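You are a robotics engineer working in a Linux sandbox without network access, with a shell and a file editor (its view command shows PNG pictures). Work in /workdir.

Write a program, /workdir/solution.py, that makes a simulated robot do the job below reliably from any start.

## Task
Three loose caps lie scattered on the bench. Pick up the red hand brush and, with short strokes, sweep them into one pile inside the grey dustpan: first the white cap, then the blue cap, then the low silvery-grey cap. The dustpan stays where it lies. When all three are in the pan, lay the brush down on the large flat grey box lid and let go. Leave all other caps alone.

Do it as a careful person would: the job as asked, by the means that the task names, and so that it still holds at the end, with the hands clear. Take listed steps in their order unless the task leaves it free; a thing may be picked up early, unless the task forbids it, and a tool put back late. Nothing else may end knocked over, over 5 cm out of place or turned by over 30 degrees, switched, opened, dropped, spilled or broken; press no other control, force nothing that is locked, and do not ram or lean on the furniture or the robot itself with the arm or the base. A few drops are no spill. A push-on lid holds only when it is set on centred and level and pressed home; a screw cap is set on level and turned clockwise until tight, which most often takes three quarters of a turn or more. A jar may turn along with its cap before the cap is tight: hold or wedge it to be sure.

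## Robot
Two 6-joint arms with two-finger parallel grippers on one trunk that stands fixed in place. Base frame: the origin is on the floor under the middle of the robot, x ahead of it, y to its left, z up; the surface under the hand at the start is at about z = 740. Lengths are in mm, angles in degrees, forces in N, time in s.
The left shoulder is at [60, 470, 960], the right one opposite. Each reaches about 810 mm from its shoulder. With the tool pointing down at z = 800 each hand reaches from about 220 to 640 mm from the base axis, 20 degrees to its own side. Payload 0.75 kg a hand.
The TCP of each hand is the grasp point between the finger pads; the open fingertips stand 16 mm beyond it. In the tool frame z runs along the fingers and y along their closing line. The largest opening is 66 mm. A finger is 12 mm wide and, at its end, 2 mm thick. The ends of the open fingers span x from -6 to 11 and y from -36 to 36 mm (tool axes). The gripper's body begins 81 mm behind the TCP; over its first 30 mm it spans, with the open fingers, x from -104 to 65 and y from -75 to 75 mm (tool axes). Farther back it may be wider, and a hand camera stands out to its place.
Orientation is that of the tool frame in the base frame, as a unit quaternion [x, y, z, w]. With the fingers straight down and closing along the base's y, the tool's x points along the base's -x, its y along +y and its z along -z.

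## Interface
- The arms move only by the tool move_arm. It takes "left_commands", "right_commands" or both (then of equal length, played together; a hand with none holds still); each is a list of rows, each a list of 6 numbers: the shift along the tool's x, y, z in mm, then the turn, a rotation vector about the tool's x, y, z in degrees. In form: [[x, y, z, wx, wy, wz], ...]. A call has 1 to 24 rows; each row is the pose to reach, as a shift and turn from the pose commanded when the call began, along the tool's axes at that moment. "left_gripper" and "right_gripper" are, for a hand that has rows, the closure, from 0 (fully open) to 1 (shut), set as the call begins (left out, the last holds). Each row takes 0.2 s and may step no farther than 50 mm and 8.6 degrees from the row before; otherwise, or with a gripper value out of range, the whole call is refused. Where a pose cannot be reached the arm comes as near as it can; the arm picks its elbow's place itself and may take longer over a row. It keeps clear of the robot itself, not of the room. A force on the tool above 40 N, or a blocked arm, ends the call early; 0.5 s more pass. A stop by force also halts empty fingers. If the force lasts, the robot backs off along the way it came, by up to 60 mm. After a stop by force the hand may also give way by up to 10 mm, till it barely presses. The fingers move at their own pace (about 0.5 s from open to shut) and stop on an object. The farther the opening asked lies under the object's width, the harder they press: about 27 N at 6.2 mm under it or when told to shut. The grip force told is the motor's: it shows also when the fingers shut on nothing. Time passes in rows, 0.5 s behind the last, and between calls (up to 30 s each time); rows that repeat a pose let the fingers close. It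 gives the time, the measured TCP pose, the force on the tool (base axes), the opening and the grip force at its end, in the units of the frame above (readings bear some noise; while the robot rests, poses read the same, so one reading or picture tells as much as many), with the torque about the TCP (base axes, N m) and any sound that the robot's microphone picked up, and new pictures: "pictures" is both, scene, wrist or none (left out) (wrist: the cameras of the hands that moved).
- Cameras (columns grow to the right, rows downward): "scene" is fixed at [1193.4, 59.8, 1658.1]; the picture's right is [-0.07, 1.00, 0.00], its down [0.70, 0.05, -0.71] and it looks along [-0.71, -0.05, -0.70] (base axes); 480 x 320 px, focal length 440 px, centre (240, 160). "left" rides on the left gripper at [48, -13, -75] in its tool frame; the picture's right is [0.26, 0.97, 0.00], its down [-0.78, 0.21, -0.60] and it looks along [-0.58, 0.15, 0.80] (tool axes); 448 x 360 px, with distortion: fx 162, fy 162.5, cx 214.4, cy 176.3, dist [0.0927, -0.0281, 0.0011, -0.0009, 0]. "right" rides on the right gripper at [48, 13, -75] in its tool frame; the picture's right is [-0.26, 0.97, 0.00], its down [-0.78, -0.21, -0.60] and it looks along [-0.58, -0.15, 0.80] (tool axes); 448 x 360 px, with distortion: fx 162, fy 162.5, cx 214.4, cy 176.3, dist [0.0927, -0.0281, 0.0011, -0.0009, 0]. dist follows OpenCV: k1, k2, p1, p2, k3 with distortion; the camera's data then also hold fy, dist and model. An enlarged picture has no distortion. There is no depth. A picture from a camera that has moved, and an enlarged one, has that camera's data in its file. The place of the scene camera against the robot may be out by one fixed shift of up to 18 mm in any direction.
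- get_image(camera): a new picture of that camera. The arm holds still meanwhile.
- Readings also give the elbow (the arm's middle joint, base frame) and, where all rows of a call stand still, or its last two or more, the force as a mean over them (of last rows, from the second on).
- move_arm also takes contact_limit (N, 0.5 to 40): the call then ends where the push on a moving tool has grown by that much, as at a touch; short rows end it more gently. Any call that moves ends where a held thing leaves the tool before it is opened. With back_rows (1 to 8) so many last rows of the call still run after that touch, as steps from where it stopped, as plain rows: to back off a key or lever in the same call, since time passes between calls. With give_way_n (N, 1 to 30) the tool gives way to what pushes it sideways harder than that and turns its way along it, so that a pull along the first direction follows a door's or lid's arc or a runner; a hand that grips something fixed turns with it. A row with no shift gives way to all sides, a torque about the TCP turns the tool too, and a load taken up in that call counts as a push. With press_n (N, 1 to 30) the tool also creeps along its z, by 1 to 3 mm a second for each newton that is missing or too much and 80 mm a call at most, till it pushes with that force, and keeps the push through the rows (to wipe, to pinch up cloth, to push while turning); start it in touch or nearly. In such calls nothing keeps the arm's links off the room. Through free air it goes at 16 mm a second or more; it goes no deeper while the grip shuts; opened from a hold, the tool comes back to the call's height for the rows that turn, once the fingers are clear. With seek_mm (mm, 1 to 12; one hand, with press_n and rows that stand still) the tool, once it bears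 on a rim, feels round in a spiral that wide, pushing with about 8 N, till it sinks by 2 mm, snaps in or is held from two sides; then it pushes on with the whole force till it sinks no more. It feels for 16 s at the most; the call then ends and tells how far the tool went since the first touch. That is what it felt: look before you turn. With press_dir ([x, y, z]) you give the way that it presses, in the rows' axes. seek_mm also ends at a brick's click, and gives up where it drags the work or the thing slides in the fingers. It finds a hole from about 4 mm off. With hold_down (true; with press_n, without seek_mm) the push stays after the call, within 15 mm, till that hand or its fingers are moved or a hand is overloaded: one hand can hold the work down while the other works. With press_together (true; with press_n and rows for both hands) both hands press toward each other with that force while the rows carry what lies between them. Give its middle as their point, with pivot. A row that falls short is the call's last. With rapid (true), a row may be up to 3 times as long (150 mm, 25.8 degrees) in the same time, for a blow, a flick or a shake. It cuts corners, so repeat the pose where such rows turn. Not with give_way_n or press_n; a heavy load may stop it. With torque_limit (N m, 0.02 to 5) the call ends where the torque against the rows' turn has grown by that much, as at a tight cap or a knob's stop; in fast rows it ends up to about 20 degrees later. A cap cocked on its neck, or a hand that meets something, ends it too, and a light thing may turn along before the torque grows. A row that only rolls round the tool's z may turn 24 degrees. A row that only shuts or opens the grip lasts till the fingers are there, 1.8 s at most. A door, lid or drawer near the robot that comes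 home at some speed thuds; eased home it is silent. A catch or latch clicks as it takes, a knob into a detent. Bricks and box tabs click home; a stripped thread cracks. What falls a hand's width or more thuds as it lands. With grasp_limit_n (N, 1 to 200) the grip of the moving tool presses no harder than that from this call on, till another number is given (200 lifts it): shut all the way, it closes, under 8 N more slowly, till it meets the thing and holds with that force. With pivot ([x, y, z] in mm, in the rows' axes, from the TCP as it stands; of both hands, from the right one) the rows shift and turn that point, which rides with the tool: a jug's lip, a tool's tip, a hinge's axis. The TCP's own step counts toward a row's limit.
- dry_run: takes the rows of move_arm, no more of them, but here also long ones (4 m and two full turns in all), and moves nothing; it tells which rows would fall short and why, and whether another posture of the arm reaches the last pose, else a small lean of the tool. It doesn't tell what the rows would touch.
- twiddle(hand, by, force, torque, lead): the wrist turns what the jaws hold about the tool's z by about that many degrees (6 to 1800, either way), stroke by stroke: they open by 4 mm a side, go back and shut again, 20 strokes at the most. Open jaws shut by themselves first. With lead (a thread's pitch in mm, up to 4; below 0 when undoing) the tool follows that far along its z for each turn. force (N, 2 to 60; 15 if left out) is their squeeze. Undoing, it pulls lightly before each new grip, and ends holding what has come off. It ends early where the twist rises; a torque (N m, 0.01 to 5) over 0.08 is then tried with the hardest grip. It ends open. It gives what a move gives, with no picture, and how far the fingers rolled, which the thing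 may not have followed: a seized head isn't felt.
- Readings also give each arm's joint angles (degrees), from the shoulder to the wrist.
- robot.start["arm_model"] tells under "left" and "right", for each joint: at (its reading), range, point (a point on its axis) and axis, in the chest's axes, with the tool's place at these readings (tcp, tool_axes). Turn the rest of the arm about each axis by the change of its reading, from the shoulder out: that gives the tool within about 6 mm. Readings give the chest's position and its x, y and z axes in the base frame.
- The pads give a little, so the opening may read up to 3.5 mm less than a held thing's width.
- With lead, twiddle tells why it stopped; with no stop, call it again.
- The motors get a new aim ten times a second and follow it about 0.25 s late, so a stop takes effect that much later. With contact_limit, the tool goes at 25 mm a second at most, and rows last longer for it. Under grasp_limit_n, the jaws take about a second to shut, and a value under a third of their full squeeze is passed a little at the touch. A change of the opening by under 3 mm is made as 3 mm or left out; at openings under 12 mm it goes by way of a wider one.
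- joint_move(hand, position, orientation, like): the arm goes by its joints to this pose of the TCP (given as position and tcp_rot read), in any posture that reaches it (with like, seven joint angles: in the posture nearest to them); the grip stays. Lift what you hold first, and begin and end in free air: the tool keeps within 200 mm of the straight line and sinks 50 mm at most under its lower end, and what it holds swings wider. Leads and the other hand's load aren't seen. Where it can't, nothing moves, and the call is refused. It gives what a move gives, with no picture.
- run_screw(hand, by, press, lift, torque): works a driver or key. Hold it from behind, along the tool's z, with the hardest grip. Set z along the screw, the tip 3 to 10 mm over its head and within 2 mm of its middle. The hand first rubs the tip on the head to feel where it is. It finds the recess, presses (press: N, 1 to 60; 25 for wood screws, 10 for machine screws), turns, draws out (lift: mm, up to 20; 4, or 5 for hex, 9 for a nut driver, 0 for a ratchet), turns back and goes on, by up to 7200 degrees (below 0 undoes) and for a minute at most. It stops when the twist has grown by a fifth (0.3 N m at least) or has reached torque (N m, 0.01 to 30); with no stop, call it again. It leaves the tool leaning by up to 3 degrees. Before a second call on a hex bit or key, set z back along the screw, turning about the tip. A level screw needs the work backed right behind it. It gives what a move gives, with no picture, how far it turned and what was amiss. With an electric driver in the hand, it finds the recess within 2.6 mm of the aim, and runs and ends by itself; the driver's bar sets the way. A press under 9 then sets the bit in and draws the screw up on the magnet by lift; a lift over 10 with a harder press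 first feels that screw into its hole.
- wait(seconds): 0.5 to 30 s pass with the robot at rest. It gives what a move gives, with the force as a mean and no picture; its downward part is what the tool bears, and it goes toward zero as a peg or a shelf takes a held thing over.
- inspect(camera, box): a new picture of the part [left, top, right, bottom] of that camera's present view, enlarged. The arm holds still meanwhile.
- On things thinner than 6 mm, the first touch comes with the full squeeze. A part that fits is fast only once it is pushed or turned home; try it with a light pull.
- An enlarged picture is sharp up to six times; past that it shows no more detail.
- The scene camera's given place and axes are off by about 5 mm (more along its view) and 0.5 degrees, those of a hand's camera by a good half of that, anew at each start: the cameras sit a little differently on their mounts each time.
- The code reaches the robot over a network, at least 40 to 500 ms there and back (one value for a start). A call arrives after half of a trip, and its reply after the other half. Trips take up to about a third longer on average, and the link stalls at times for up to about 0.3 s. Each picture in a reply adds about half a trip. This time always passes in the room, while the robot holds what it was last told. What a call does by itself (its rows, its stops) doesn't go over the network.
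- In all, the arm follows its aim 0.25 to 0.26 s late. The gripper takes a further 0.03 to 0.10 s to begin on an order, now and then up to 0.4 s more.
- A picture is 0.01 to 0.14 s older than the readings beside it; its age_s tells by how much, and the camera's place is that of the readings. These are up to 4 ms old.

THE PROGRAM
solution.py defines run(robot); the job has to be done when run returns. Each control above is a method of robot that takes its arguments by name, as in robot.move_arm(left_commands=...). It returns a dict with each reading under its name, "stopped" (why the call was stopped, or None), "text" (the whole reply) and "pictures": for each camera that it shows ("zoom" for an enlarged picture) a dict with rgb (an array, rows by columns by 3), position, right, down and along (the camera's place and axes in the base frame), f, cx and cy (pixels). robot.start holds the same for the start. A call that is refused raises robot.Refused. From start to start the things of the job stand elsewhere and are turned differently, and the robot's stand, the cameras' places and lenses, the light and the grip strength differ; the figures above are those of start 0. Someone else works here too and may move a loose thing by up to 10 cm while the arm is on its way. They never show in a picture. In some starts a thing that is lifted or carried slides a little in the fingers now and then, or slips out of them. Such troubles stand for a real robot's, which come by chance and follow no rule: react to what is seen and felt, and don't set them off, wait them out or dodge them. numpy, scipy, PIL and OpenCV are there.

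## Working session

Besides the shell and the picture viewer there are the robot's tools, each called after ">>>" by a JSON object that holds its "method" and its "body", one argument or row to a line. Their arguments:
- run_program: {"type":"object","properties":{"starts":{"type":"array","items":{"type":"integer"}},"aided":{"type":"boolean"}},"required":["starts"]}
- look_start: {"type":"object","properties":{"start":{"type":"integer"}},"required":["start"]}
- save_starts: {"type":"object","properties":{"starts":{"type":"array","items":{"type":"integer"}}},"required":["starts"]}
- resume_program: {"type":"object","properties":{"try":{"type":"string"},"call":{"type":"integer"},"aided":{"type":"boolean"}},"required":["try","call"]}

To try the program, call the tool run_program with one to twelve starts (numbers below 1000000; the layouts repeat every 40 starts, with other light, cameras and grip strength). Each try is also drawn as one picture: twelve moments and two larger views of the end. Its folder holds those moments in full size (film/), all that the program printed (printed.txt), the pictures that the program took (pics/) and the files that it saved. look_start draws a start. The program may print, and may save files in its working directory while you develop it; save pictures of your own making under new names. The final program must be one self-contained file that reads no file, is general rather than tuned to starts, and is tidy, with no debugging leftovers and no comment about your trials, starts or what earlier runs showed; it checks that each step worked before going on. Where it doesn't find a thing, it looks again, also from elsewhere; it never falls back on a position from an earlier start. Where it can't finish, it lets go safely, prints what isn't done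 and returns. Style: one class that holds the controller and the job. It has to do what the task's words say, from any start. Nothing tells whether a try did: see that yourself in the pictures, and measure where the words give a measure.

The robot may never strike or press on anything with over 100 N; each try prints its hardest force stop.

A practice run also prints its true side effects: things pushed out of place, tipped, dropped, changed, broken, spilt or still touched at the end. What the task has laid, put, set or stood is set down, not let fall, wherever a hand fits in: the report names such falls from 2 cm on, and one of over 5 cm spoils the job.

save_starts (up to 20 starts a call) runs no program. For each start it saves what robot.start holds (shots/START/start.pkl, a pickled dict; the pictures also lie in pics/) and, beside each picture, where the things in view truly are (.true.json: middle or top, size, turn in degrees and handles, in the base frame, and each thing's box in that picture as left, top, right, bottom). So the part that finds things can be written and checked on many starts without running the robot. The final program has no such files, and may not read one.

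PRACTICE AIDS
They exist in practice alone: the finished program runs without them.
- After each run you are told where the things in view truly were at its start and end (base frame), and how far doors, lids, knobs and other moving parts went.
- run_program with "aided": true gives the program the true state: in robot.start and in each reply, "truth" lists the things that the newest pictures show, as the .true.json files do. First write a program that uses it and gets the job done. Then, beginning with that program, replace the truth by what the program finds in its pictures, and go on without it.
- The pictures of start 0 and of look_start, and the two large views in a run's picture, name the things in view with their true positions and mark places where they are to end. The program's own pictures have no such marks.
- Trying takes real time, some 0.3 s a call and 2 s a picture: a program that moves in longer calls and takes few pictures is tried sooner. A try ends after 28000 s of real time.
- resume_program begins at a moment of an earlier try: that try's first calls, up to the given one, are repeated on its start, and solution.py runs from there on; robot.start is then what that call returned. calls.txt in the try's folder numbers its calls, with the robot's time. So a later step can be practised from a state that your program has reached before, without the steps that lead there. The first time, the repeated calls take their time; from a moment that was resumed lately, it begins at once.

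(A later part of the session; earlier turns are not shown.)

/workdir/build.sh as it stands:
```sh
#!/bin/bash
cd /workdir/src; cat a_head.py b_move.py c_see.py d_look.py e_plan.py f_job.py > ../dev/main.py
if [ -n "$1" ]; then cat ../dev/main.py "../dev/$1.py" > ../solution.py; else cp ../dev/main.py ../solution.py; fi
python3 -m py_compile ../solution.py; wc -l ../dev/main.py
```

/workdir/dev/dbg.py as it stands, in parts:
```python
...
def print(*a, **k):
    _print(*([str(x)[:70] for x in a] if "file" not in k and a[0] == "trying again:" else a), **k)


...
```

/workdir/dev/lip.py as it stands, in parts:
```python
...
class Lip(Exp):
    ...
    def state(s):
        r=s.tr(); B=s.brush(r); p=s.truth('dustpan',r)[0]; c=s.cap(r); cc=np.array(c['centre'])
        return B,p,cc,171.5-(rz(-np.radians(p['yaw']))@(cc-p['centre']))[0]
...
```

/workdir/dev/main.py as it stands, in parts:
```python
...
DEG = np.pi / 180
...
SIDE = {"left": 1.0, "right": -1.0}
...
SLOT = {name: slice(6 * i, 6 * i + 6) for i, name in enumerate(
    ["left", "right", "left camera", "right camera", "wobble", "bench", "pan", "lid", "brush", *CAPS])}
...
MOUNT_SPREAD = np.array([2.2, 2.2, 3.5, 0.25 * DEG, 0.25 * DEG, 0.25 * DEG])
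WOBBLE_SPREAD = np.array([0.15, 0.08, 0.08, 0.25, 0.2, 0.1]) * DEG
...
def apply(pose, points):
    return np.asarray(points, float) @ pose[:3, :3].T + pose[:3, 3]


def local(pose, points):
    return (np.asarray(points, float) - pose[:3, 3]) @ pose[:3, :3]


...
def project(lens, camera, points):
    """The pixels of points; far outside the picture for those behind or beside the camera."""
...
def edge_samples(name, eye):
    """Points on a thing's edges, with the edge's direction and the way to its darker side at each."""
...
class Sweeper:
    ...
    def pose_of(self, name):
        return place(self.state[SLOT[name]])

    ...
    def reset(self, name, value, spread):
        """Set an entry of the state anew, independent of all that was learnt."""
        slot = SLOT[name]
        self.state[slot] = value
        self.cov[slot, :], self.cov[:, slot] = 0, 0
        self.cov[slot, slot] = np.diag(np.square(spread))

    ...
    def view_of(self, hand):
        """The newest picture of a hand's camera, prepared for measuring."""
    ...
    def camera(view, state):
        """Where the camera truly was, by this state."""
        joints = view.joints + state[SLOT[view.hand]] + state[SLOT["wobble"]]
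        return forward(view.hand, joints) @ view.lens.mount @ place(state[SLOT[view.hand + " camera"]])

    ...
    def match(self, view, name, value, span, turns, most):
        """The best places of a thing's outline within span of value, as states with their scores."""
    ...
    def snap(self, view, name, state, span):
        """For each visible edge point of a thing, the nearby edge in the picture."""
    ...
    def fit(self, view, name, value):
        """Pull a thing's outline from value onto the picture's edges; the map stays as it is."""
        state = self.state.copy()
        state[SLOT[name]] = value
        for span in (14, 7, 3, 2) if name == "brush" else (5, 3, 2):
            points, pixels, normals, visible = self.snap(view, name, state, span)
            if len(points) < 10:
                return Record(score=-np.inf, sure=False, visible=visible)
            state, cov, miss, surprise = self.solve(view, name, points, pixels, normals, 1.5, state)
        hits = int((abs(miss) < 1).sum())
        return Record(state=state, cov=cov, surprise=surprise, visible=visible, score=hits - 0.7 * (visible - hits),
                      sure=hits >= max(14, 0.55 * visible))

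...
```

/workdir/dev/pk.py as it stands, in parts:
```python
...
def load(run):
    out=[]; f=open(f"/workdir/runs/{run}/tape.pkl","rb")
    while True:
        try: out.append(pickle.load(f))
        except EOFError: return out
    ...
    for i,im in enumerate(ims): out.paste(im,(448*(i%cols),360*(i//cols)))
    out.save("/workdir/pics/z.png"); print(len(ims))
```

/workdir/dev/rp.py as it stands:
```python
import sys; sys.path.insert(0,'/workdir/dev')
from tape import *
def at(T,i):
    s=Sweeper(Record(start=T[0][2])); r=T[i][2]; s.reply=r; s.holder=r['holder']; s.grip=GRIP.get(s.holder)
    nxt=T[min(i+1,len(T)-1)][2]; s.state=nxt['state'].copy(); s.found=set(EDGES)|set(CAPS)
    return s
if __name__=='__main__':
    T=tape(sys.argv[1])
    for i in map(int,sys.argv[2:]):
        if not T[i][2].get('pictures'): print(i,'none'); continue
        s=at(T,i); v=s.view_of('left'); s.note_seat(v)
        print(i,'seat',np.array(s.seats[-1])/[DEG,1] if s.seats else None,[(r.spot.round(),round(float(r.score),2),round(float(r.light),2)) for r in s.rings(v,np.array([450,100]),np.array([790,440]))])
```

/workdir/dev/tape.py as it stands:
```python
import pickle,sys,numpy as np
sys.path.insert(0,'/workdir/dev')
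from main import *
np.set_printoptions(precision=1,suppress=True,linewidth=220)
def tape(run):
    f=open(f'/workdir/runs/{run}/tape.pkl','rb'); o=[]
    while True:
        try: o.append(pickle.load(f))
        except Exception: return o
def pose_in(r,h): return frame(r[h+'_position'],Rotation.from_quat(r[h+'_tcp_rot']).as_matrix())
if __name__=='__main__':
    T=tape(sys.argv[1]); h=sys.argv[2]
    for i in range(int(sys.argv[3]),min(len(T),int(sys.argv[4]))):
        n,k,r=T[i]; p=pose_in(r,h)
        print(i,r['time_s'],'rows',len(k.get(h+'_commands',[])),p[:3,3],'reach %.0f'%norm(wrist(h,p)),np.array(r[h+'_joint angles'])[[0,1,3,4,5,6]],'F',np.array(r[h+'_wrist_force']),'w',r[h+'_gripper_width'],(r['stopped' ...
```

>>> {"method": "run_program", "body": {
  "starts": [1024,1025,1026,1027,1028,1029,1030,1031,1032,1033,1034,1035],
  "aided": false
}}

```text
start 1024: the program ran to its end; ended at 801 s after 296 calls; force stops 0; side effects: none; picture: runs/092_start1024/film.png
truly, at the start (base frame, mm): hand brush middle [319.0, -437.0, 779.0], turned 44.0 degrees; ribbed cap middle [661.0, -135.0, 753.0], turned -69.0 degrees; dustpan middle [678.0, 148.0, 772.0], turned 114.0 degrees; ribbed cap middle [432.0, -140.0, 753.0], turned 133.0 degrees; short-shot cap middle [323.0, -49.0, 748.0], turned 171.0 degrees; packing box lid middle [610.0, -477.0, 749.0], turned 85.0 degrees
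truly, at the end (base frame, mm): hand brush middle [605.0, -470.0, 797.0], turned 99.0 degrees; ribbed cap middle [674.0, 172.0, 757.0], turned -58.0 degrees; dustpan middle [678.0, 148.0, 772.0], turned 114.0 degrees; ribbed cap middle [615.0, 173.0, 757.0], turned 131.0 degrees; short-shot cap middle [645.0, 222.0, 753.0], turned -121.0 degrees; packing box lid middle [610.0, -477.0, 749.0], turned 85.0 degrees
truly, parts that move: right bench drawer slides from 0 (shut) to 360 (open) mm: 0 at the start, 0 to 0 on the way, 0 at the end; mould cleaner spray button slides from 0 (shut) to 3 (open) mm: -0 at the start, -0 to -0 on the way, -0 at the end; left bench drawer slides from 0 (shut) to 360 (open) mm: 0 at the start, 0 to 0 on the way, 0 at the end; rust guard spray button slides from 0 (shut) to 3 (open) mm: -0 at the start, -0 to -0 on the way, -0 at the end
trying again: a pose was out of reach

start 1025: the program ran to its end; ended at 1435 s after 510 calls; force stops 0; side effects: none; picture: runs/092_start1025/film.png
truly, at the start (base frame, mm): hand brush middle [320.0, -291.0, 779.0], turned 32.0 degrees; ribbed cap middle [614.0, 99.0, 753.0], turned -161.0 degrees; dustpan middle [604.0, 387.0, 772.0], turned 165.0 degrees; ribbed cap middle [400.0, 110.0, 753.0], turned -90.0 degrees; short-shot cap middle [293.0, 202.0, 748.0], turned -39.0 degrees; packing box lid middle [590.0, -190.0, 749.0], turned -90.0 degrees
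truly, at the end (base frame, mm): hand brush middle [348.0, -37.0, 779.0], turned -89.0 degrees; ribbed cap middle [583.0, 404.0, 757.0], turned -154.0 degrees; dustpan middle [608.0, 387.0, 772.0], turned 166.0 degrees; ribbed cap middle [539.0, 366.0, 757.0], turned -91.0 degrees; short-shot cap middle [529.0, 422.0, 753.0], turned -104.0 degrees; packing box lid middle [590.0, -190.0, 749.0], turned -90.0 degrees; marker pen middle [490.0, -550.0, 749.0], turned -70.0 degrees; sponge middle [590.0, -540.0, 756.0]
truly, parts that move: mould release spray button slides from 0 (shut) to 3 (open) mm: -0 at the start, -0 to -0 on the way, -0 at the end; mould cleaner spray button slides from 0 (shut) to 3 (open) mm: -0 at the start, -0 to -0 on the way, -0 at the end; right bench drawer slides from 0 (shut) to 360 (open) mm: 0 at the start, 0 to 0 on the way, 0 at the end; left bench drawer slides from 0 (shut) to 360 (open) mm: 0 at the start, 0 to 0 on the way, 0 at the end; rust guard spray button slides from 0 (shut) to 3 (open) mm: -0 at the start, -0 to -0 on the way, -0 at the end
trying again: the brush isn't where it was
stopping: too many tries; not done: the brush isn't on the lid

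start 1026: the program ran to its end; ended at 576 s after 163 calls; force stops 0; side effects: none; picture: runs/092_start1026/film.png
truly, at the start (base frame, mm): hand brush middle [322.0, -224.0, 779.0], turned -153.0 degrees; ribbed cap middle [600.0, 56.0, 753.0], turned 179.0 degrees; dustpan middle [664.0, 377.0, 772.0], turned 129.0 degrees; ribbed cap middle [409.0, 62.0, 753.0], turned 161.0 degrees; short-shot cap middle [256.0, 132.0, 748.0], turned 152.0 degrees; packing box lid middle [590.0, -240.0, 749.0], turned -90.0 degrees; left bench drawer middle [333.0, 200.0, 616.0], slid to 0.0 (shut 0.0, open 360.0)
truly, at the end (base frame, mm): hand brush middle [588.0, -245.0, 797.0], turned 105.0 degrees; ribbed cap middle [654.0, 396.0, 757.0], turned -160.0 degrees; dustpan middle [664.0, 377.0, 772.0], turned 129.0 degrees; ribbed cap middle [597.0, 404.0, 757.0], turned 173.0 degrees; short-shot cap middle [625.0, 454.0, 753.0], turned 152.0 degrees; packing box lid middle [590.0, -240.0, 749.0], turned -90.0 degrees; marker pen middle [490.0, -600.0, 749.0], turned -70.0 degrees; sponge middle [590.0, -590.0, 756.0]
truly, parts that move: left bench drawer slides from 0 (shut) to 360 (open) mm: 0 at the start, 0 to 0 on the way, 0 at the end; right bench drawer slides from 0 (shut) to 360 (open) mm: 0 at the start, 0 to 0 on the way, 0 at the end; mould cleaner spray button slides from 0 (shut) to 3 (open) mm: -0 at the start, -0 to -0 on the way, -0 at the end; power off button slides from 0 (shut) to 3 (open) mm: -0 at the start, -0 to -0 on the way, -0 at the end; power on button slides from 0 (shut) to 3 (open) mm: -0 at the start, -0 to -0 on the way, -0 at the end; emergency stop button slides from 0 (shut) to 6 (open) mm: 0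 at the start, 0 to 0 on the way, 0 at the end

start 1027: the program ran to its end; ended at 530 s after 161 calls; force stops 0; side effects: none; picture: runs/092_start1027/film.png
truly, at the start (base frame, mm): hand brush middle [292.0, -346.0, 779.0], turned 54.0 degrees; ribbed cap middle [592.0, -13.0, 753.0], turned 91.0 degrees; dustpan middle [524.0, 424.0, 772.0], turned -159.0 degrees; ribbed cap middle [385.0, 61.0, 753.0], turned 124.0 degrees; short-shot cap middle [310.0, 160.0, 748.0], turned 127.0 degrees; packing box lid middle [561.0, -237.0, 749.0], turned 80.0 degrees
truly, at the end (base frame, mm): hand brush middle [561.0, -233.0, 797.0], turned 96.0 degrees; ribbed cap middle [508.0, 416.0, 757.0], turned 106.0 degrees; dustpan middle [536.0, 428.0, 772.0], turned -157.0 degrees; ribbed cap middle [512.0, 353.0, 757.0], turned 107.0 degrees; short-shot cap middle [458.0, 372.0, 753.0], turned 121.0 degrees; packing box lid middle [561.0, -237.0, 749.0], turned 80.0 degrees; marker pen middle [490.0, -600.0, 749.0], turned -70.0 degrees; sponge middle [590.0, -590.0, 756.0]
truly, parts that move: right bench drawer slides from 0 (shut) to 360 (open) mm: 0 at the start, 0 to 0 on the way, 0 at the end; mould cleaner spray button slides from 0 (shut) to 3 (open) mm: -0 at the start, -0 to -0 on the way, -0 at the end; left bench drawer slides from 0 (shut) to 360 (open) mm: 0 at the start, 0 to 0 on the way, 0 at the end

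start 1028: the program ran to its end; ended at 373 s after 123 calls; force stops 0; side effects: none; picture: runs/092_start1028/film.png
truly, at the start (base frame, mm): hand brush middle [325.0, -144.0, 779.0], turned 28.0 degrees; ribbed cap middle [650.0, 112.0, 753.0], turned -116.0 degrees; dustpan middle [608.0, 429.0, 772.0], turned -112.0 degrees; ribbed cap middle [405.0, 121.0, 753.0], turned 59.0 degrees; short-shot cap middle [313.0, 202.0, 748.0], turned -100.0 degrees; packing box lid middle [590.0, -190.0, 749.0], turned -90.0 degrees
truly, at the end (base frame, mm): hand brush middle [589.0, -190.0, 797.0], turned -119.0 degrees; ribbed cap middle [590.0, 412.0, 757.0], turned -104.0 degrees; dustpan middle [608.0, 429.0, 772.0], turned -112.0 degrees; ribbed cap middle [629.0, 347.0, 757.0], turned 57.0 degrees; short-shot cap middle [573.0, 358.0, 753.0], turned -119.0 degrees; packing box lid middle [590.0, -190.0, 749.0], turned -90.0 degrees; marker pen middle [490.0, -550.0, 749.0], turned -70.0 degrees; sponge middle [590.0, -540.0, 756.0]
truly, parts that move: mould cleaner spray button slides from 0 (shut) to 3 (open) mm: -0 at the start, -0 to -0 on the way, -0 at the end; right bench drawer slides from 0 (shut) to 360 (open) mm: 0 at the start, 0 to 0 on the way, 0 at the end; mould release spray button slides from 0 (shut) to 3 (open) mm: -0 at the start, -0 to -0 on the way, -0 at the end; power off button slides from 0 (shut) to 3 (open) mm: -0 at the start, -0 to -0 on the way, -0 at the end; power on button slides from 0 (shut) to 3 (open) mm: -0 at the start, -0 to -0 on the way, -0 at the end; emergency stop button slides from 0 (shut) to 6 (open) mm: 0 at the start, 0 to 0 on the way, 0 at the end

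start 1029: the program ran to its end; ended at 673 s after 233 calls; force stops 0; side effects: none; picture: runs/092_start1029/film.png
truly, at the start (base frame, mm): hand brush middle [327.0, -217.0, 779.0], turned -86.0 degrees; ribbed cap middle [639.0, -80.0, 753.0], turned 114.0 degrees; dustpan middle [679.0, 266.0, 772.0], turned 174.0 degrees; ribbed cap middle [413.0, 7.0, 753.0], turned -140.0 degrees; short-shot cap middle [342.0, 103.0, 748.0], turned -65.0 degrees; packing box lid middle [584.0, -324.0, 749.0], turned -88.0 degrees
truly, at the end (base frame, mm): hand brush middle [584.0, -320.0, 797.0], turned 108.0 degrees; ribbed cap middle [658.0, 274.0, 757.0], turned 90.0 degrees; dustpan middle [679.0, 266.0, 772.0], turned 174.0 degrees; ribbed cap middle [615.0, 235.0, 757.0], turned -142.0 degrees; short-shot cap middle [595.0, 289.0, 753.0], turned -66.0 degrees; packing box lid middle [584.0, -324.0, 749.0], turned -88.0 degrees; marker pen middle [490.0, -650.0, 749.0], turned -70.0 degrees; sponge middle [590.0, -640.0, 756.0]
truly, parts that move: mould cleaner spray button slides from 0 (shut) to 3 (open) mm: -0 at the start, -0 to -0 on the way, -0 at the end; left bench drawer slides from 0 (shut) to 360 (open) mm: 0 at the start, 0 to 0 on the way, 0 at the end; power off button slides from 0 (shut) to 3 (open) mm: -0 at the start, -0 to -0 on the way, -0 at the end; rust guard spray button slides from 0 (shut) to 3 (open) mm: -0 at the start, -0 to -0 on the way, -0 at the end
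trying again: the brush isn't where it was

start 1030: the program ran to its end; ended at 664 s after 245 calls; force stops 6, the hardest at 55 N; side effects: hand brush on the floor; hand brush was dropped, not set down; picture: runs/092_start1030/film.png
truly, at the start (base frame, mm): hand brush middle [266.0, -277.0, 779.0], turned 71.0 degrees; ribbed cap middle [556.0, -84.0, 753.0], turned 59.0 degrees; dustpan middle [611.0, 285.0, 772.0], turned 121.0 degrees; ribbed cap middle [380.0, 3.0, 753.0], turned 20.0 degrees; short-shot cap middle [320.0, 110.0, 748.0], turned 33.0 degrees; packing box lid middle [561.0, -350.0, 749.0], turned -90.0 degrees; left bench drawer middle [333.0, 150.0, 616.0], slid to 0.0 (shut 0.0, open 360.0)
truly, at the end (base frame, mm): hand brush middle [289.0, 707.0, 18.0], turned -150.0 degrees; ribbed cap middle [599.0, 325.0, 757.0], turned 70.0 degrees; dustpan middle [613.0, 283.0, 772.0], turned 122.0 degrees; ribbed cap middle [325.0, 428.0, 753.0], turned 48.0 degrees; short-shot cap middle [320.0, 110.0, 748.0], turned 33.0 degrees; packing box lid middle [561.0, -350.0, 749.0], turned -90.0 degrees; marker pen middle [490.0, -650.0, 749.0], turned -70.0 degrees; sponge middle [590.0, -640.0, 756.0]
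truly, parts that move: left bench drawer slides from 0 (shut) to 360 (open) mm: 0 at the start, 0 to 0 on the way, 0 at the end; right bench drawer slides from 0 (shut) to 360 (open) mm: 0 at the start, 0 to 0 on the way, 0 at the end; mould cleaner spray button slides from 0 (shut) to 3 (open) mm: -0 at the start, -0 to -0 on the way, -0 at the end
trying again: the brush isn't where it was
trying again: stopped in row 18 (left hand): the force on the tool passed its limit at 55 N (the readings are from after the stop); the commanded pose is now the measured one
trying again: stopped in row 17 (left hand): the force on the tool passed its limit at 44 N (the readings are from after the stop); the commanded pose is now the measured one
trying again: stopped in row 17 (left hand): the force on the tool passed its limit at 43 N (the readings are from after the stop); the commanded pose is now the measured one
trying again: stopped in row 17 (left hand): the force on the tool passed its limit at 44 N (the readings are from after the stop); the commanded pose is now the measured one
stopping: too many tries; not done: the blue cap isn't in the pan, the grey cap isn't in the pan, the brush isn't on the lid
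the hands haven't withdrawn yet: stopped in row 16 (left hand): the force on the tool passed its limit at 41 N (the readings are from after the stop); the commanded pose is now the measured one
the hands haven't withdrawn yet: stopped in row 6 (left hand): the force on the tool passed its limit at 46 N (the readings are from after the stop); the commanded pose is now the measured one
the hands haven't withdrawn yet: the brush left the hand

start 1031: the program ran to its end; ended at 181 s after 63 calls; force stops 0; side effects: none; picture: runs/092_start1031/film.png
truly, at the start (base frame, mm): hand brush middle [340.0, -355.0, 779.0], turned -90.0 degrees; ribbed cap middle [636.0, -111.0, 753.0], turned -86.0 degrees; dustpan middle [576.0, 268.0, 772.0], turned 78.0 degrees; ribbed cap middle [400.0, -40.0, 753.0], turned -90.0 degrees; short-shot cap middle [225.0, 39.0, 748.0], turned -9.0 degrees; packing box lid middle [568.0, -399.0, 749.0], turned -85.0 degrees
truly, at the end (base frame, mm): hand brush middle [341.0, 273.0, 779.0], turned -89.0 degrees; ribbed cap middle [574.0, -13.0, 753.0], turned -80.0 degrees; dustpan middle [576.0, 268.0, 772.0], turned 78.0 degrees; ribbed cap middle [400.0, -40.0, 753.0], turned -90.0 degrees; short-shot cap middle [225.0, 39.0, 748.0], turned -9.0 degrees; packing box lid middle [568.0, -399.0, 749.0], turned -85.0 degrees; marker pen middle [490.0, -700.0, 749.0], turned -70.0 degrees
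truly, parts that move: mould cleaner spray button slides from 0 (shut) to 3 (open) mm: -0 at the start, -0 to -0 on the way, -0 at the end; left bench drawer slides from 0 (shut) to 360 (open) mm: 0 at the start, 0 to 0 on the way, 0 at the end
stopping: the brush can't take the white cap to the pan's mouth; not done: the white cap isn't in the pan, the blue cap isn't in the pan, the grey cap isn't in the pan, the brush isn't on the lid

start 1032: the program ran to its end; ended at 538 s after 181 calls; force stops 0; side effects: none; picture: runs/092_start1032/film.png
truly, at the start (base frame, mm): hand brush middle [350.0, -178.0, 770.0], turned -116.0 degrees; ribbed cap middle [575.0, -25.0, 753.0], turned -38.0 degrees; dustpan middle [442.0, 395.0, 772.0], turned -16.0 degrees; ribbed cap middle [359.0, 72.0, 753.0], turned -126.0 degrees; short-shot cap middle [229.0, 154.0, 748.0], turned -159.0 degrees; packing box lid middle [540.0, -240.0, 749.0], turned -90.0 degrees
truly, at the end (base frame, mm): hand brush middle [539.0, -309.0, 797.0], turned 105.0 degrees; ribbed cap middle [476.0, 406.0, 757.0], turned -22.0 degrees; dustpan middle [442.0, 395.0, 772.0], turned -16.0 degrees; ribbed cap middle [506.0, 357.0, 757.0], turned -146.0 degrees; short-shot cap middle [542.0, 419.0, 753.0], turned 159.0 degrees; packing box lid middle [541.0, -317.0, 749.0], turned -91.0 degrees; marker pen middle [440.0, -600.0, 749.0], turned -70.0 degrees; sponge middle [540.0, -590.0, 756.0]
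truly, parts that move: mould release spray button slides from 0 (shut) to 3 (open) mm: -0 at the start, -0 to -0 on the way, -0 at the end; mould cleaner spray button slides from 0 (shut) to 3 (open) mm: -0 at the start, -0 to -0 on the way, -0 at the end; power off button slides from 0 (shut) to 3 (open) mm: -0 at the start, -0 to -0 on the way, -0 at the end; power on button slides from 0 (shut) to 3 (open) mm: -0 at the start, -0 to -0 on the way, -0 at the end; rust guard spray button slides from 0 (shut) to 3 (open) mm: -0 at the start, -0 to -0 on the way, -0 at the end

start 1033: the program ran to its end; ended at 234 s after 94 calls; force stops 0; side effects: none; picture: runs/092_start1033/film.png
truly, at the start (base frame, mm): hand brush middle [390.0, -203.0, 779.0], turned 45.0 degrees; ribbed cap middle [615.0, 75.0, 753.0], turned 154.0 degrees; dustpan middle [619.0, 378.0, 772.0], turned 85.0 degrees; ribbed cap middle [430.0, 73.0, 753.0], turned 129.0 degrees; short-shot cap middle [397.0, 164.0, 748.0], turned -162.0 degrees; packing box lid middle [640.0, -240.0, 749.0], turned -90.0 degrees
truly, at the end (base frame, mm): hand brush middle [381.0, 261.0, 779.0], turned 0.0 degrees; ribbed cap middle [615.0, 75.0, 753.0], turned 154.0 degrees; dustpan middle [619.0, 378.0, 772.0], turned 85.0 degrees; ribbed cap middle [430.0, 73.0, 753.0], turned 129.0 degrees; short-shot cap middle [397.0, 164.0, 748.0], turned -162.0 degrees; packing box lid middle [640.0, -240.0, 749.0], turned -90.0 degrees; marker pen middle [540.0, -600.0, 749.0], turned -70.0 degrees
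truly, parts that move: right bench drawer slides from 0 (shut) to 360 (open) mm: 0 at the start, 0 to 0 on the way, 0 at the end; left bench drawer slides from 0 (shut) to 360 (open) mm: 0 at the start, 0 to 0 on the way, 0 at the end
stopping: the brush can't take the white cap to the pan's mouth; not done: the white cap isn't in the pan, the blue cap isn't in the pan, the grey cap isn't in the pan, the brush isn't on the lid

start 1034: the program ran to its end; ended at 684 s after 261 calls; force stops 0; side effects: none; picture: runs/092_start1034/film.png
truly, at the start (base frame, mm): hand brush middle [312.0, -122.0, 779.0], turned -64.0 degrees; ribbed cap middle [560.0, 93.0, 753.0], turned -35.0 degrees; dustpan middle [526.0, 422.0, 772.0], turned -174.0 degrees; ribbed cap middle [414.0, 77.0, 753.0], turned -71.0 degrees; short-shot cap middle [251.0, 136.0, 748.0], turned 29.0 degrees; packing box lid middle [566.0, -251.0, 749.0], turned 82.0 degrees
truly, at the end (base frame, mm): hand brush middle [563.0, -252.0, 797.0], turned 98.0 degrees; ribbed cap middle [498.0, 424.0, 757.0], turned -30.0 degrees; dustpan middle [526.0, 422.0, 772.0], turned -174.0 degrees; ribbed cap middle [461.0, 380.0, 757.0], turned -77.0 degrees; short-shot cap middle [438.0, 432.0, 753.0], turned -11.0 degrees; packing box lid middle [566.0, -251.0, 749.0], turned 82.0 degrees; marker pen middle [490.0, -600.0, 749.0], turned -70.0 degrees; sponge middle [590.0, -590.0, 756.0]
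truly, parts that move: right bench drawer slides from 0 (shut) to 360 (open) mm: 0 at the start, 0 to 0 on the way, 0 at the end; mould cleaner spray button slides from 0 (shut) to 3 (open) mm: -0 at the start, -0 to -0 on the way, -0 at the end; left bench drawer slides from 0 (shut) to 360 (open) mm: 0 at the start, 0 to 0 on the way, 0 at the end; mould release spray button slides from 0 (shut) to 3 (open) mm: -0 at the start, -0 to -0 on the way, -0 at the end; power off button slides from 0 (shut) to 3 (open) mm: -0 at the start, -0 to -0 on the way, -0 at the end; power on button slides from 0 (shut) to 3 (open) mm: -0 at the start, -0 to -0 on the way, -0 at the end; emergency stop button slides from 0 (shut) to 6 (open) mm: 0 at the start, 0 to 0 on the way, 0 at the end

start 1035: the program ran to its end; ended at 855 s after 314 calls; force stops 0; side effects: none; picture: runs/092_start1035/film.png
truly, at the start (base frame, mm): hand brush middle [294.0, -236.0, 779.0], turned 106.0 degrees; ribbed cap middle [593.0, -123.0, 753.0], turned -153.0 degrees; dustpan middle [494.0, 307.0, 772.0], turned -20.0 degrees; ribbed cap middle [350.0, -40.0, 753.0], turned -90.0 degrees; short-shot cap middle [264.0, 50.0, 748.0], turned -140.0 degrees; packing box lid middle [540.0, -340.0, 749.0], turned -90.0 degrees
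truly, at the end (base frame, mm): hand brush middle [539.0, -327.0, 797.0], turned 106.0 degrees; ribbed cap middle [528.0, 309.0, 757.0], turned 156.0 degrees; dustpan middle [489.0, 307.0, 772.0], turned -20.0 degrees; ribbed cap middle [522.0, 239.0, 757.0], turned -168.0 degrees; short-shot cap middle [570.0, 270.0, 753.0], turned -129.0 degrees; packing box lid middle [540.0, -340.0, 749.0], turned -90.0 degrees; marker pen middle [440.0, -700.0, 749.0], turned -70.0 degrees; sponge middle [540.0, -690.0, 756.0]
truly, parts that move: mould cleaner spray button slides from 0 (shut) to 3 (open) mm: -0 at the start, -0 to -0 on the way, -0 at the end; mould release spray button slides from 0 (shut) to 3 (open) mm: -0 at the start, -0 to -0 on the way, -0 at the end; power off button slides from 0 (shut) to 3 (open) mm: -0 at the start, -0 to -0 on the way, -0 at the end
```

View /workdir/runs/092_start1025/film.png

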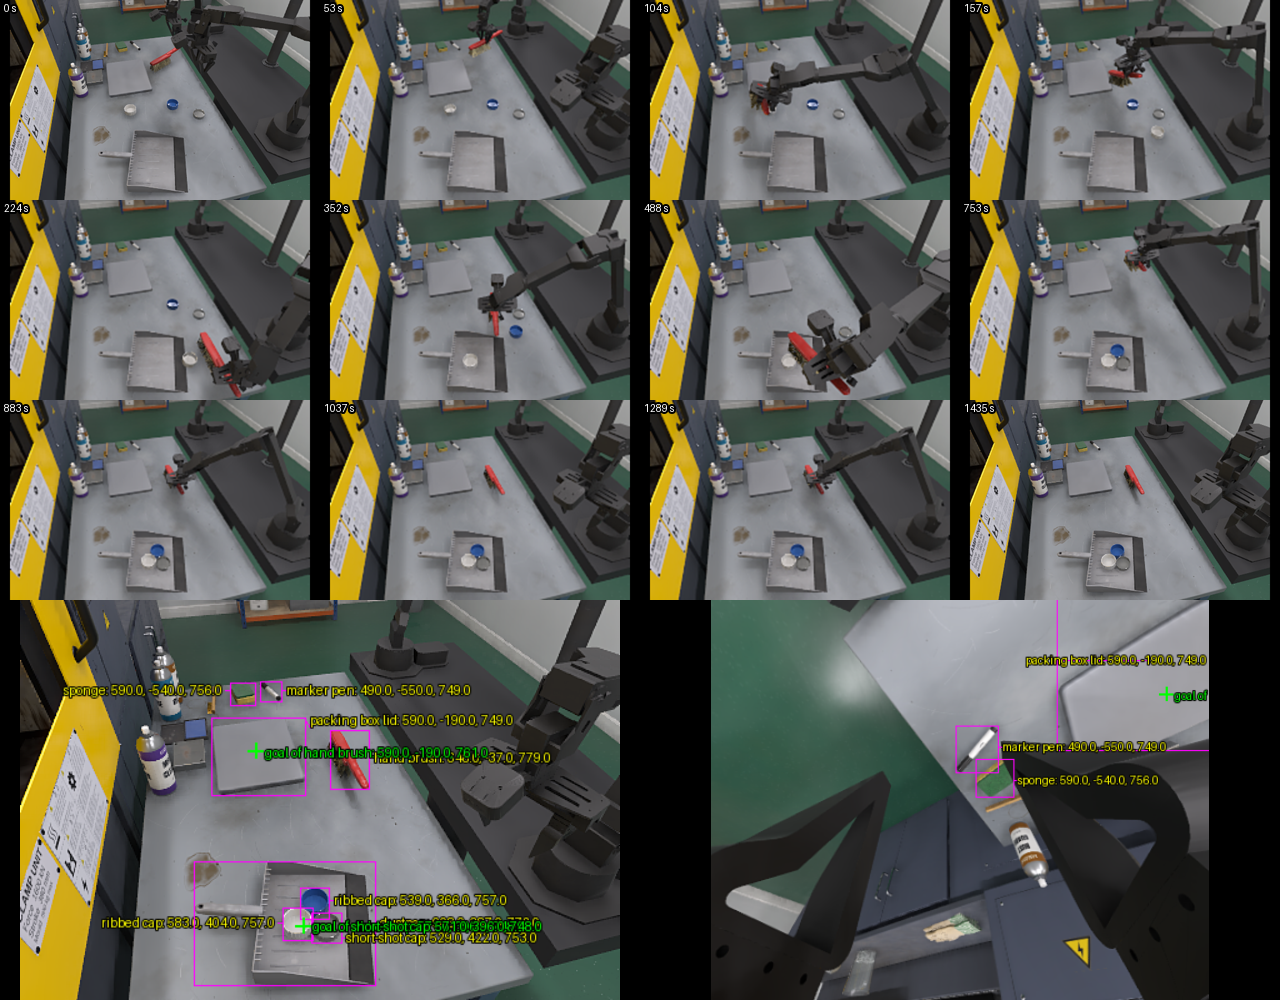

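View /workdir/runs/092_start1030/film.png

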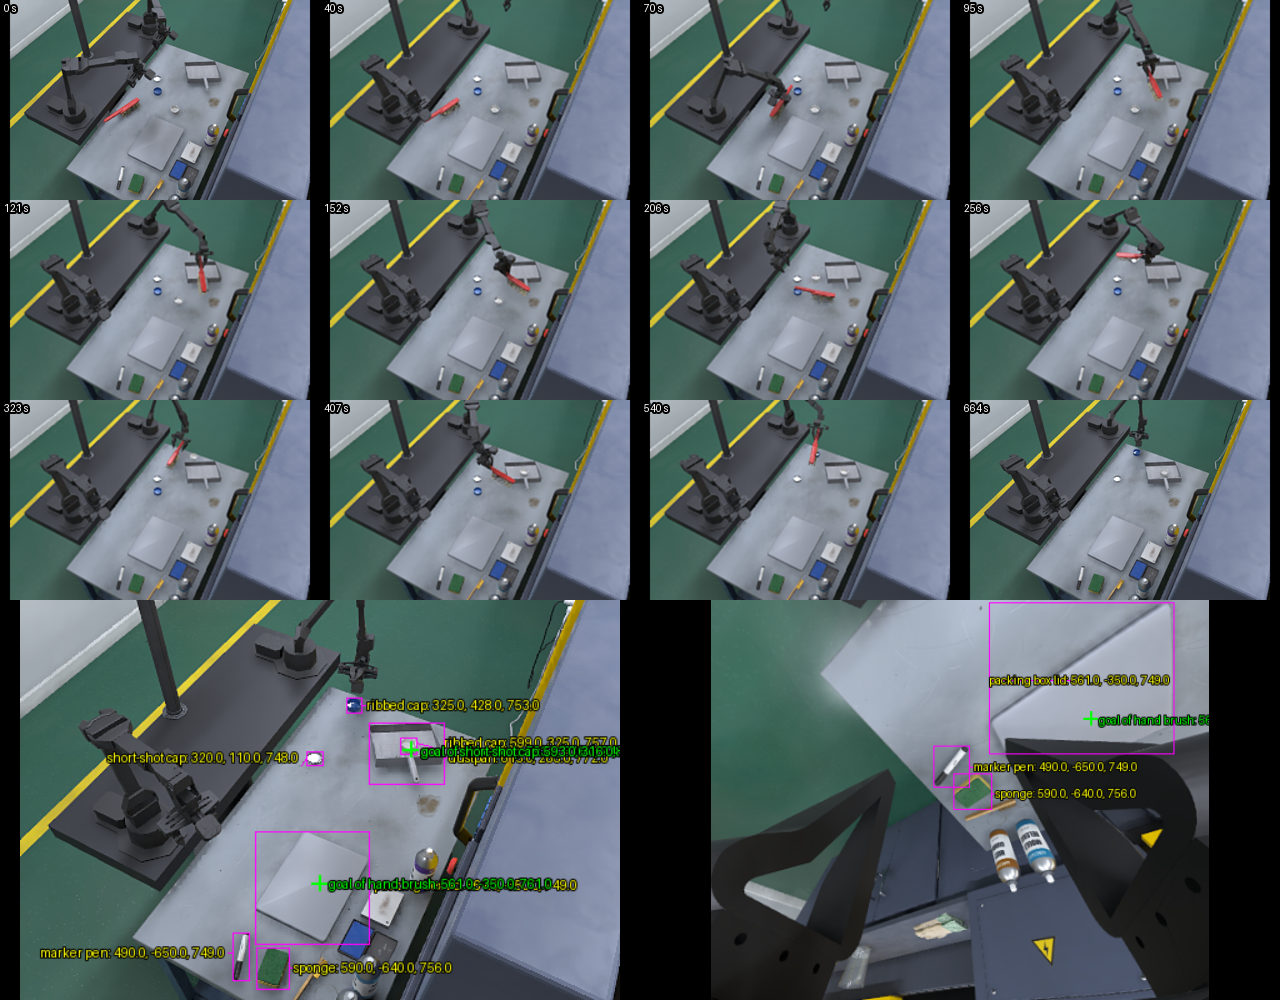

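```bash
cd /workdir && cp solution.py solution_090.py && ./build.sh dbg && tail -30 runs/092_start1030/calls.txt | tr '\n' ';' && python3 - <<'E'
import json,glob,numpy as np
np.set_printoptions(precision=2,suppress=True)
for f in sorted(glob.glob('/workdir/runs/092_start1030/pics/*_left.json'))[-14:]:
    d=json.load(open(f)); print(f[-13:-10],np.round(d['position']),np.array(d['along']),np.array(d['right']))
E
```

```text
1815 ../dev/main.py
216 561.4 s move_arm;217 562.9 s move_arm;218 564.9 s move_arm;219 568.7 s move_arm;220 570.3 s move_arm;221 573.4 s move_arm;222 580.7 s move_arm;223 582.5 s move_arm;224 584.8 s move_arm;225 587.9 s move_arm;226 591.5 s move_arm;227 592.8 s move_arm;228 597.4 s move_arm;229 601.6 s move_arm;230 607.1 s move_arm;231 608.4 s move_arm;232 613.1 s move_arm;233 617.3 s move_arm;234 622.8 s move_arm;235 624.2 s move_arm;236 628.7 s move_arm;237 632.8 s move_arm;238 638.3 s move_arm;239 639.6 s move_arm;240 644.4 s move_arm;241 648.5 s move_arm;242 654.2 s move_arm;243 658.1 s move_arm;244 660.0 s move_arm;245 663.5 s move_arm;248 [312. 413. 862.] [ 0.33 -0.87 -0.37] [ 0.91  0.4  -0.14]
249 [312. 413. 857.] [ 0.33 -0.87 -0.37] [ 0.91  0.4  -0.14]
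250 [312. 414. 855.] [ 0.33 -0.87 -0.36] [ 0.91  0.4  -0.14]
251 [313. 414. 849.] [ 0.34 -0.87 -0.35] [ 0.91  0.4  -0.13]
252 [316. 412. 844.] [ 0.34 -0.88 -0.35] [ 0.91  0.4  -0.13]
253 [314. 412. 840.] [ 0.33 -0.88 -0.35] [ 0.91  0.4  -0.14]
254 [314. 412. 835.] [ 0.33 -0.88 -0.34] [ 0.91  0.4  -0.13]
255 [315. 412. 831.] [ 0.34 -0.88 -0.34] [ 0.91  0.4  -0.13]
256 [314. 412. 822.] [ 0.33 -0.88 -0.35] [ 0.91  0.39 -0.13]
258 [315. 413. 824.] [ 0.33 -0.88 -0.35] [ 0.91  0.39 -0.13]
262 [ 447.  358. 1033.] [-0.74 -0.3  -0.6 ] [ 0.46 -0.88 -0.13]
264 [ 448.  356. 1032.] [-0.74 -0.31 -0.59] [ 0.46 -0.88 -0.12]
265 [ 385.  587. 1007.] [-0.15 -0.93 -0.33] [ 0.98 -0.09 -0.18]
266 [ 350.  505. 1032.] [-0.09 -0.79 -0.61] [ 0.99 -0.04 -0.1 ]
```

>>> {"method": "run_program", "body": {
  "starts": [1025,1030],
  "aided": true
}}

```text
start 1025: the program ran to its end; ended at 945 s after 315 calls; force stops 0; side effects: none; picture: runs/093_start1025/film.png
truly, at the start (base frame, mm): hand brush middle [320.0, -291.0, 779.0], turned 32.0 degrees; ribbed cap middle [614.0, 99.0, 753.0], turned -161.0 degrees; dustpan middle [604.0, 387.0, 772.0], turned 165.0 degrees; ribbed cap middle [400.0, 110.0, 753.0], turned -90.0 degrees; short-shot cap middle [293.0, 202.0, 748.0], turned -39.0 degrees; packing box lid middle [590.0, -190.0, 749.0], turned -90.0 degrees
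truly, at the end (base frame, mm): hand brush middle [400.0, 37.0, 779.0], turned -104.0 degrees; ribbed cap middle [584.0, 408.0, 757.0], turned -131.0 degrees; dustpan middle [607.0, 387.0, 772.0], turned 166.0 degrees; ribbed cap middle [534.0, 373.0, 757.0], turned -77.0 degrees; short-shot cap middle [531.0, 431.0, 753.0], turned -67.0 degrees; packing box lid middle [590.0, -190.0, 749.0], turned -90.0 degrees; marker pen middle [490.0, -550.0, 749.0], turned -70.0 degrees; sponge middle [590.0, -540.0, 756.0]
truly, parts that move: mould release spray button slides from 0 (shut) to 3 (open) mm: -0 at the start, -0 to -0 on the way, -0 at the end; mould cleaner spray button slides from 0 (shut) to 3 (open) mm: -0 at the start, -0 to -0 on the way, -0 at the end; right bench drawer slides from 0 (shut) to 360 (open) mm: 0 at the start, 0 to 0 on the way, 0 at the end
trying again: the brush isn't where it was
trying again: the brush isn't where it was
trying again: the brush isn't where it was
trying again: the brush isn't where it was
trying again: the brush isn't where it was
trying again: the brush isn't where it was
trying again: the brush isn't where it was
trying again: the brush isn't where it was
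trying again: the brush isn't where it was
stopping: too many tries; not done: the brush isn't on the lid
calls 315 swept 3 laid False wall 640

start 1030: the program ran to its end; ended at 1134 s after 463 calls; force stops 0; side effects: none; picture: runs/093_start1030/film.png
truly, at the start (base frame, mm): hand brush middle [266.0, -277.0, 779.0], turned 71.0 degrees; ribbed cap middle [556.0, -84.0, 753.0], turned 59.0 degrees; dustpan middle [611.0, 285.0, 772.0], turned 121.0 degrees; ribbed cap middle [380.0, 3.0, 753.0], turned 20.0 degrees; short-shot cap middle [320.0, 110.0, 748.0], turned 33.0 degrees; packing box lid middle [561.0, -350.0, 749.0], turned -90.0 degrees; left bench drawer middle [333.0, 150.0, 616.0], slid to 0.0 (shut 0.0, open 360.0)
truly, at the end (base frame, mm): hand brush middle [556.0, -344.0, 797.0], turned 106.0 degrees; ribbed cap middle [603.0, 309.0, 757.0], turned 31.0 degrees; dustpan middle [615.0, 282.0, 772.0], turned 122.0 degrees; ribbed cap middle [548.0, 325.0, 757.0], turned 28.0 degrees; short-shot cap middle [584.0, 369.0, 753.0], turned 28.0 degrees; packing box lid middle [561.0, -350.0, 749.0], turned -90.0 degrees; marker pen middle [490.0, -650.0, 749.0], turned -70.0 degrees; sponge middle [590.0, -640.0, 756.0]
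truly, parts that move: left bench drawer slides from 0 (shut) to 360 (open) mm: 0 at the start, 0 to 0 on the way, 0 at the end; right bench drawer slides from 0 (shut) to 360 (open) mm: 0 at the start, 0 to 0 on the way, 0 at the end; mould cleaner spray button slides from 0 (shut) to 3 (open) mm: -0 at the start, -0 to -0 on the way, -0 at the end; power on button slides from 0 (shut) to 3 (open) mm: -0 at the start, -0 to -0 on the way, -0 at the end
calls 463 swept 3 laid True wall 795
```

```bash
cd /workdir && grep -n "" runs/093_start1025/log.txt | tail -75 | cut -c1-130 | head -48
```

```text
190:[261 732s] search_brush True brush[396  34]/-105/r0/z1 e[-4 -3]/-1.2
191:[261 732s] find_brush brush[396  34]/-105/r0/z1 e[-4 -3]/-1.2
192:[264 744s] look right {'pan': None, 'bench': None, 'lid': True}
193:[264 744s] find_lid lid[ 580 -200]/89 e[-10 -10]/-1.4
194:[265 746s] look right {'pan': None, 'bench': None, 'lid': True}
195:[265 746s] find_lid lid[ 579 -201]/89 e[-11 -11]/-1.4
196:[266 752s] look right {'pan': True, 'bench': None, 'lid': None}
197:[266 752s] check_brush right False brush[396  34]/-105/r0/z1 e[-4 -3]/-1.3
198:[266 752s] take raised the brush isn't where it was
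199:[268 761s] look left {'pan': True, 'bench': None, 'lid': True}
200:[269 763s] look left {'pan': True, 'bench': None, 'lid': True}
201:[269 763s] search_brush True brush[397  33]/-105/r0/z0 e[-3 -4]/-1.3
202:[269 763s] find_brush brush[397  33]/-105/r0/z0 e[-3 -4]/-1.3
203:[272 775s] look right {'pan': None, 'bench': None, 'lid': True}
204:[272 775s] find_lid lid[ 579 -201]/89 e[-11 -11]/-1.5
205:[273 777s] look right {'pan': None, 'bench': None, 'lid': True}
206:[273 777s] find_lid lid[ 579 -201]/89 e[-11 -11]/-1.5
207:[274 784s] look right {'pan': True, 'bench': None, 'lid': None}
208:[274 784s] check_brush right False brush[396  33]/-105/r0/z0 e[-4 -4]/-1.3
209:[274 784s] take raised the brush isn't where it was
210:[276 792s] look left {'pan': True, 'bench': None, 'lid': True}
211:[277 794s] look left {'pan': True, 'bench': None, 'lid': True}
212:[277 794s] search_brush True brush[396  33]/-105/r0/z0 e[-4 -4]/-1.3
213:[277 794s] find_brush brush[396  33]/-105/r0/z0 e[-4 -4]/-1.3
214:[280 806s] look right {'pan': None, 'bench': None, 'lid': True}
215:[280 806s] find_lid lid[ 579 -201]/89 e[-11 -11]/-1.5
216:[281 808s] look right {'pan': None, 'bench': None, 'lid': True}
217:[281 808s] find_lid lid[ 579 -201]/89 e[-11 -11]/-1.5
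218:[282 815s] look right {'pan': True, 'bench': None, 'lid': None}
219:[282 815s] check_brush right False brush[396  33]/-105/r0/z0 e[-4 -4]/-1.3
220:[282 815s] take raised the brush isn't where it was
221:[284 823s] look left {'pan': True, 'bench': None, 'lid': True}
222:[285 826s] look left {'pan': None, 'bench': None, 'lid': True}
223:[285 826s] search_brush True brush[396  33]/-105/r0/z0 e[-4 -4]/-1.4
224:[285 826s] find_brush brush[396  33]/-105/r0/z0 e[-4 -4]/-1.4
225:[288 838s] look right {'pan': None, 'bench': None, 'lid': True}
226:[288 838s] find_lid lid[ 578 -201]/89 e[-12 -11]/-1.5
227:[289 840s] look right {'pan': None, 'bench': None, 'lid': True}
228:[289 840s] find_lid lid[ 578 -201]/89 e[-12 -11]/-1.5
229:[290 846s] look right {'pan': True, 'bench': None, 'lid': None}
230:[290 846s] check_brush right False brush[396  33]/-105/r0/z0 e[-4 -4]/-1.4
231:[290 846s] take raised the brush isn't where it was
232:[292 855s] look left {'pan': True, 'bench': None, 'lid': True}
233:[293 857s] look left {'pan': None, 'bench': None, 'lid': True}
234:[293 857s] search_brush True brush[396  33]/-105/r0/z0 e[-4 -4]/-1.4
235:[293 857s] find_brush brush[396  33]/-105/r0/z0 e[-4 -4]/-1.4
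236:[296 869s] look right {'pan': None, 'bench': None, 'lid': True}
237:[296 869s] find_lid lid[ 578 -201]/89 e[-12 -11]/-1.5
```

```bash
cd /workdir && grep -n "" runs/093_start1025/log.txt | sed -n 168,189p | cut -c1-110; cd dev; cat pk.py; cat > t1025.py <<'E'
from rp import *
T=tape('093_start1025')
for i in (266,274):
    s=at(T,i); s.state=T[i][2]['state'].copy(); s.cov=np.zeros_like(s.cov)
    for h in SIDE: s.reset(h,s.state[SLOT[h]].copy(),WOBBLE_SPREAD); s.reset(h+' camera',s.state[SLOT[h+' camera']].copy(),MOUNT_SPREAD/3)
    s.reset('wobble',0,WOBBLE_SPREAD); s.reset('brush',s.state[SLOT['brush']].copy(),[4,4,1,DEG,.01,0])
    v=s.view_of('right'); print(i,s.state[SLOT['brush']],'eye',local(s.pose_of('brush'),s.camera(v,s.state)[:3,3]),'visible',s.snap(v,'brush',s.state,2)[3])
    val=s.state[SLOT['brush']].copy()
    for moved,sc in s.match(v,'brush',val,(110,110),np.arange(-7,8)*3*DEG,2):
        r=s.fit(v,'brush',moved); print('  ',moved,round(sc,1),r.sure,r.score,r.visible,getattr(r,'surprise',0))
    img=cv2.resize(T[i][2]['pictures']['right']['rgb'],None,fx=2,fy=2)
    cam=s.camera(v,s.state); pts,_,_=edge_samples('brush',local(s.pose_of('brush'),cam[:3,3]))
    for p in project(v.lens,cam,apply(s.pose_of('brush'),pts)): cv2.circle(img,tuple((2*p+.5).astype(int).tolist()),1,(0,255,0),-1)
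cv2.imwrite('/workdir/pics/z.png',img[:440,:,::-1])
E
OMP_NUM_THREADS=1 python3 t1025.py
```

```text
168:[236 651s] track_caps ['white', 'blue', 'grey']
169:[236 651s] find_cap grey[534 429] e[ 3 -2] pan[447 427]/-15 e[ 6 -2]/-0.9 door 946 age 0 seat 5/6 w 21.6 O
170:[236 651s] next_stroke grey at [83.6 25.2] stays
171:[247 676s] put brush[400  40]/-105/r0/z0 e[0 3]/-1.0
172:[249 684s] look right {'pan': None, 'bench': None, 'lid': True}
173:[249 684s] find_lid lid[ 583 -199]/89 e[-7 -9]/-1.3
174:[250 691s] look right {'pan': True, 'bench': None, 'lid': None}
175:[250 691s] check_brush right False brush[400  40]/-105/r0/z0 e[0 3]/-1.0
176:[250 691s] take raised the brush isn't where it was
177:[252 699s] look left {'pan': True, 'bench': None, 'lid': True}
178:[253 702s] look left {'pan': None, 'bench': None, 'lid': True}
179:[253 702s] search_brush True brush[398  35]/-105/r0/z0 e[-2 -2]/-1.0
180:[253 702s] find_brush brush[398  35]/-105/r0/z0 e[-2 -2]/-1.0
181:[256 713s] look right {'pan': None, 'bench': None, 'lid': True}
182:[256 713s] find_lid lid[ 581 -200]/89 e[ -9 -10]/-1.4
183:[257 715s] look right {'pan': None, 'bench': None, 'lid': True}
184:[257 715s] find_lid lid[ 580 -200]/89 e[-10 -10]/-1.4
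185:[258 722s] look right {'pan': True, 'bench': None, 'lid': None}
186:[258 722s] check_brush right False brush[397  34]/-105/r0/z0 e[-3 -3]/-1.2
187:[258 722s] take raised the brush isn't where it was
188:[260 730s] look left {'pan': True, 'bench': None, 'lid': True}
189:[261 732s] look left {'pan': True, 'bench': None, 'lid': True}
import sys, pickle, numpy as np
from PIL import Image, ImageDraw
def load(run):
    out=[]; f=open(f"/workdir/runs/{run}/tape.pkl","rb")
    while True:
        try: out.append(pickle.load(f))
        except EOFError: return out
if __name__=="__main__":
    t=load(sys.argv[1]); idx=[int(a) for a in sys.argv[2:]]
    ims=[]
    for i in idx:
        for k,p in (t[i][2].get("pictures") or {}).items():
            im=Image.fromarray(p["rgb"]).resize((448,360)); ImageDraw.Draw(im).text((4,345),f"{i} {k}",fill="yellow"); ims.append(im)
    cols=min(3,len(ims)); out=Image.new("RGB",(448*cols,360*((len(ims)+cols-1)//cols)))
    for i,im in enumerate(ims): out.paste(im,(448*(i%cols),360*(i//cols)))
    out.save("/workdir/pics/z.png"); print(len(ims))
266 [396.   33.5 740.6   4.4   0.    0. ] eye [275.4  29.5 279.4] visible 54
   [402.   31.5 740.6   4.4   0.    0. ] 7.8 False -8.899999999999999 54 1.056974383056995
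   [390.  -24.5 740.6   4.5   0.    0. ] 6.4 False -8.899999999999999 54 1.068916892235754
274 [396.5  33.1 740.3   4.4   0.    0. ] eye [276.4  26.2 275.1] visible 54
   [402.5  31.1 740.3   4.4   0.    0. ] 14.8 False -8.899999999999999 54 0.7061958308166492
   [394.5  -8.9 740.3   4.5   0.    0. ] 12.3 False -8.899999999999999 54 0.7156854806264333
```

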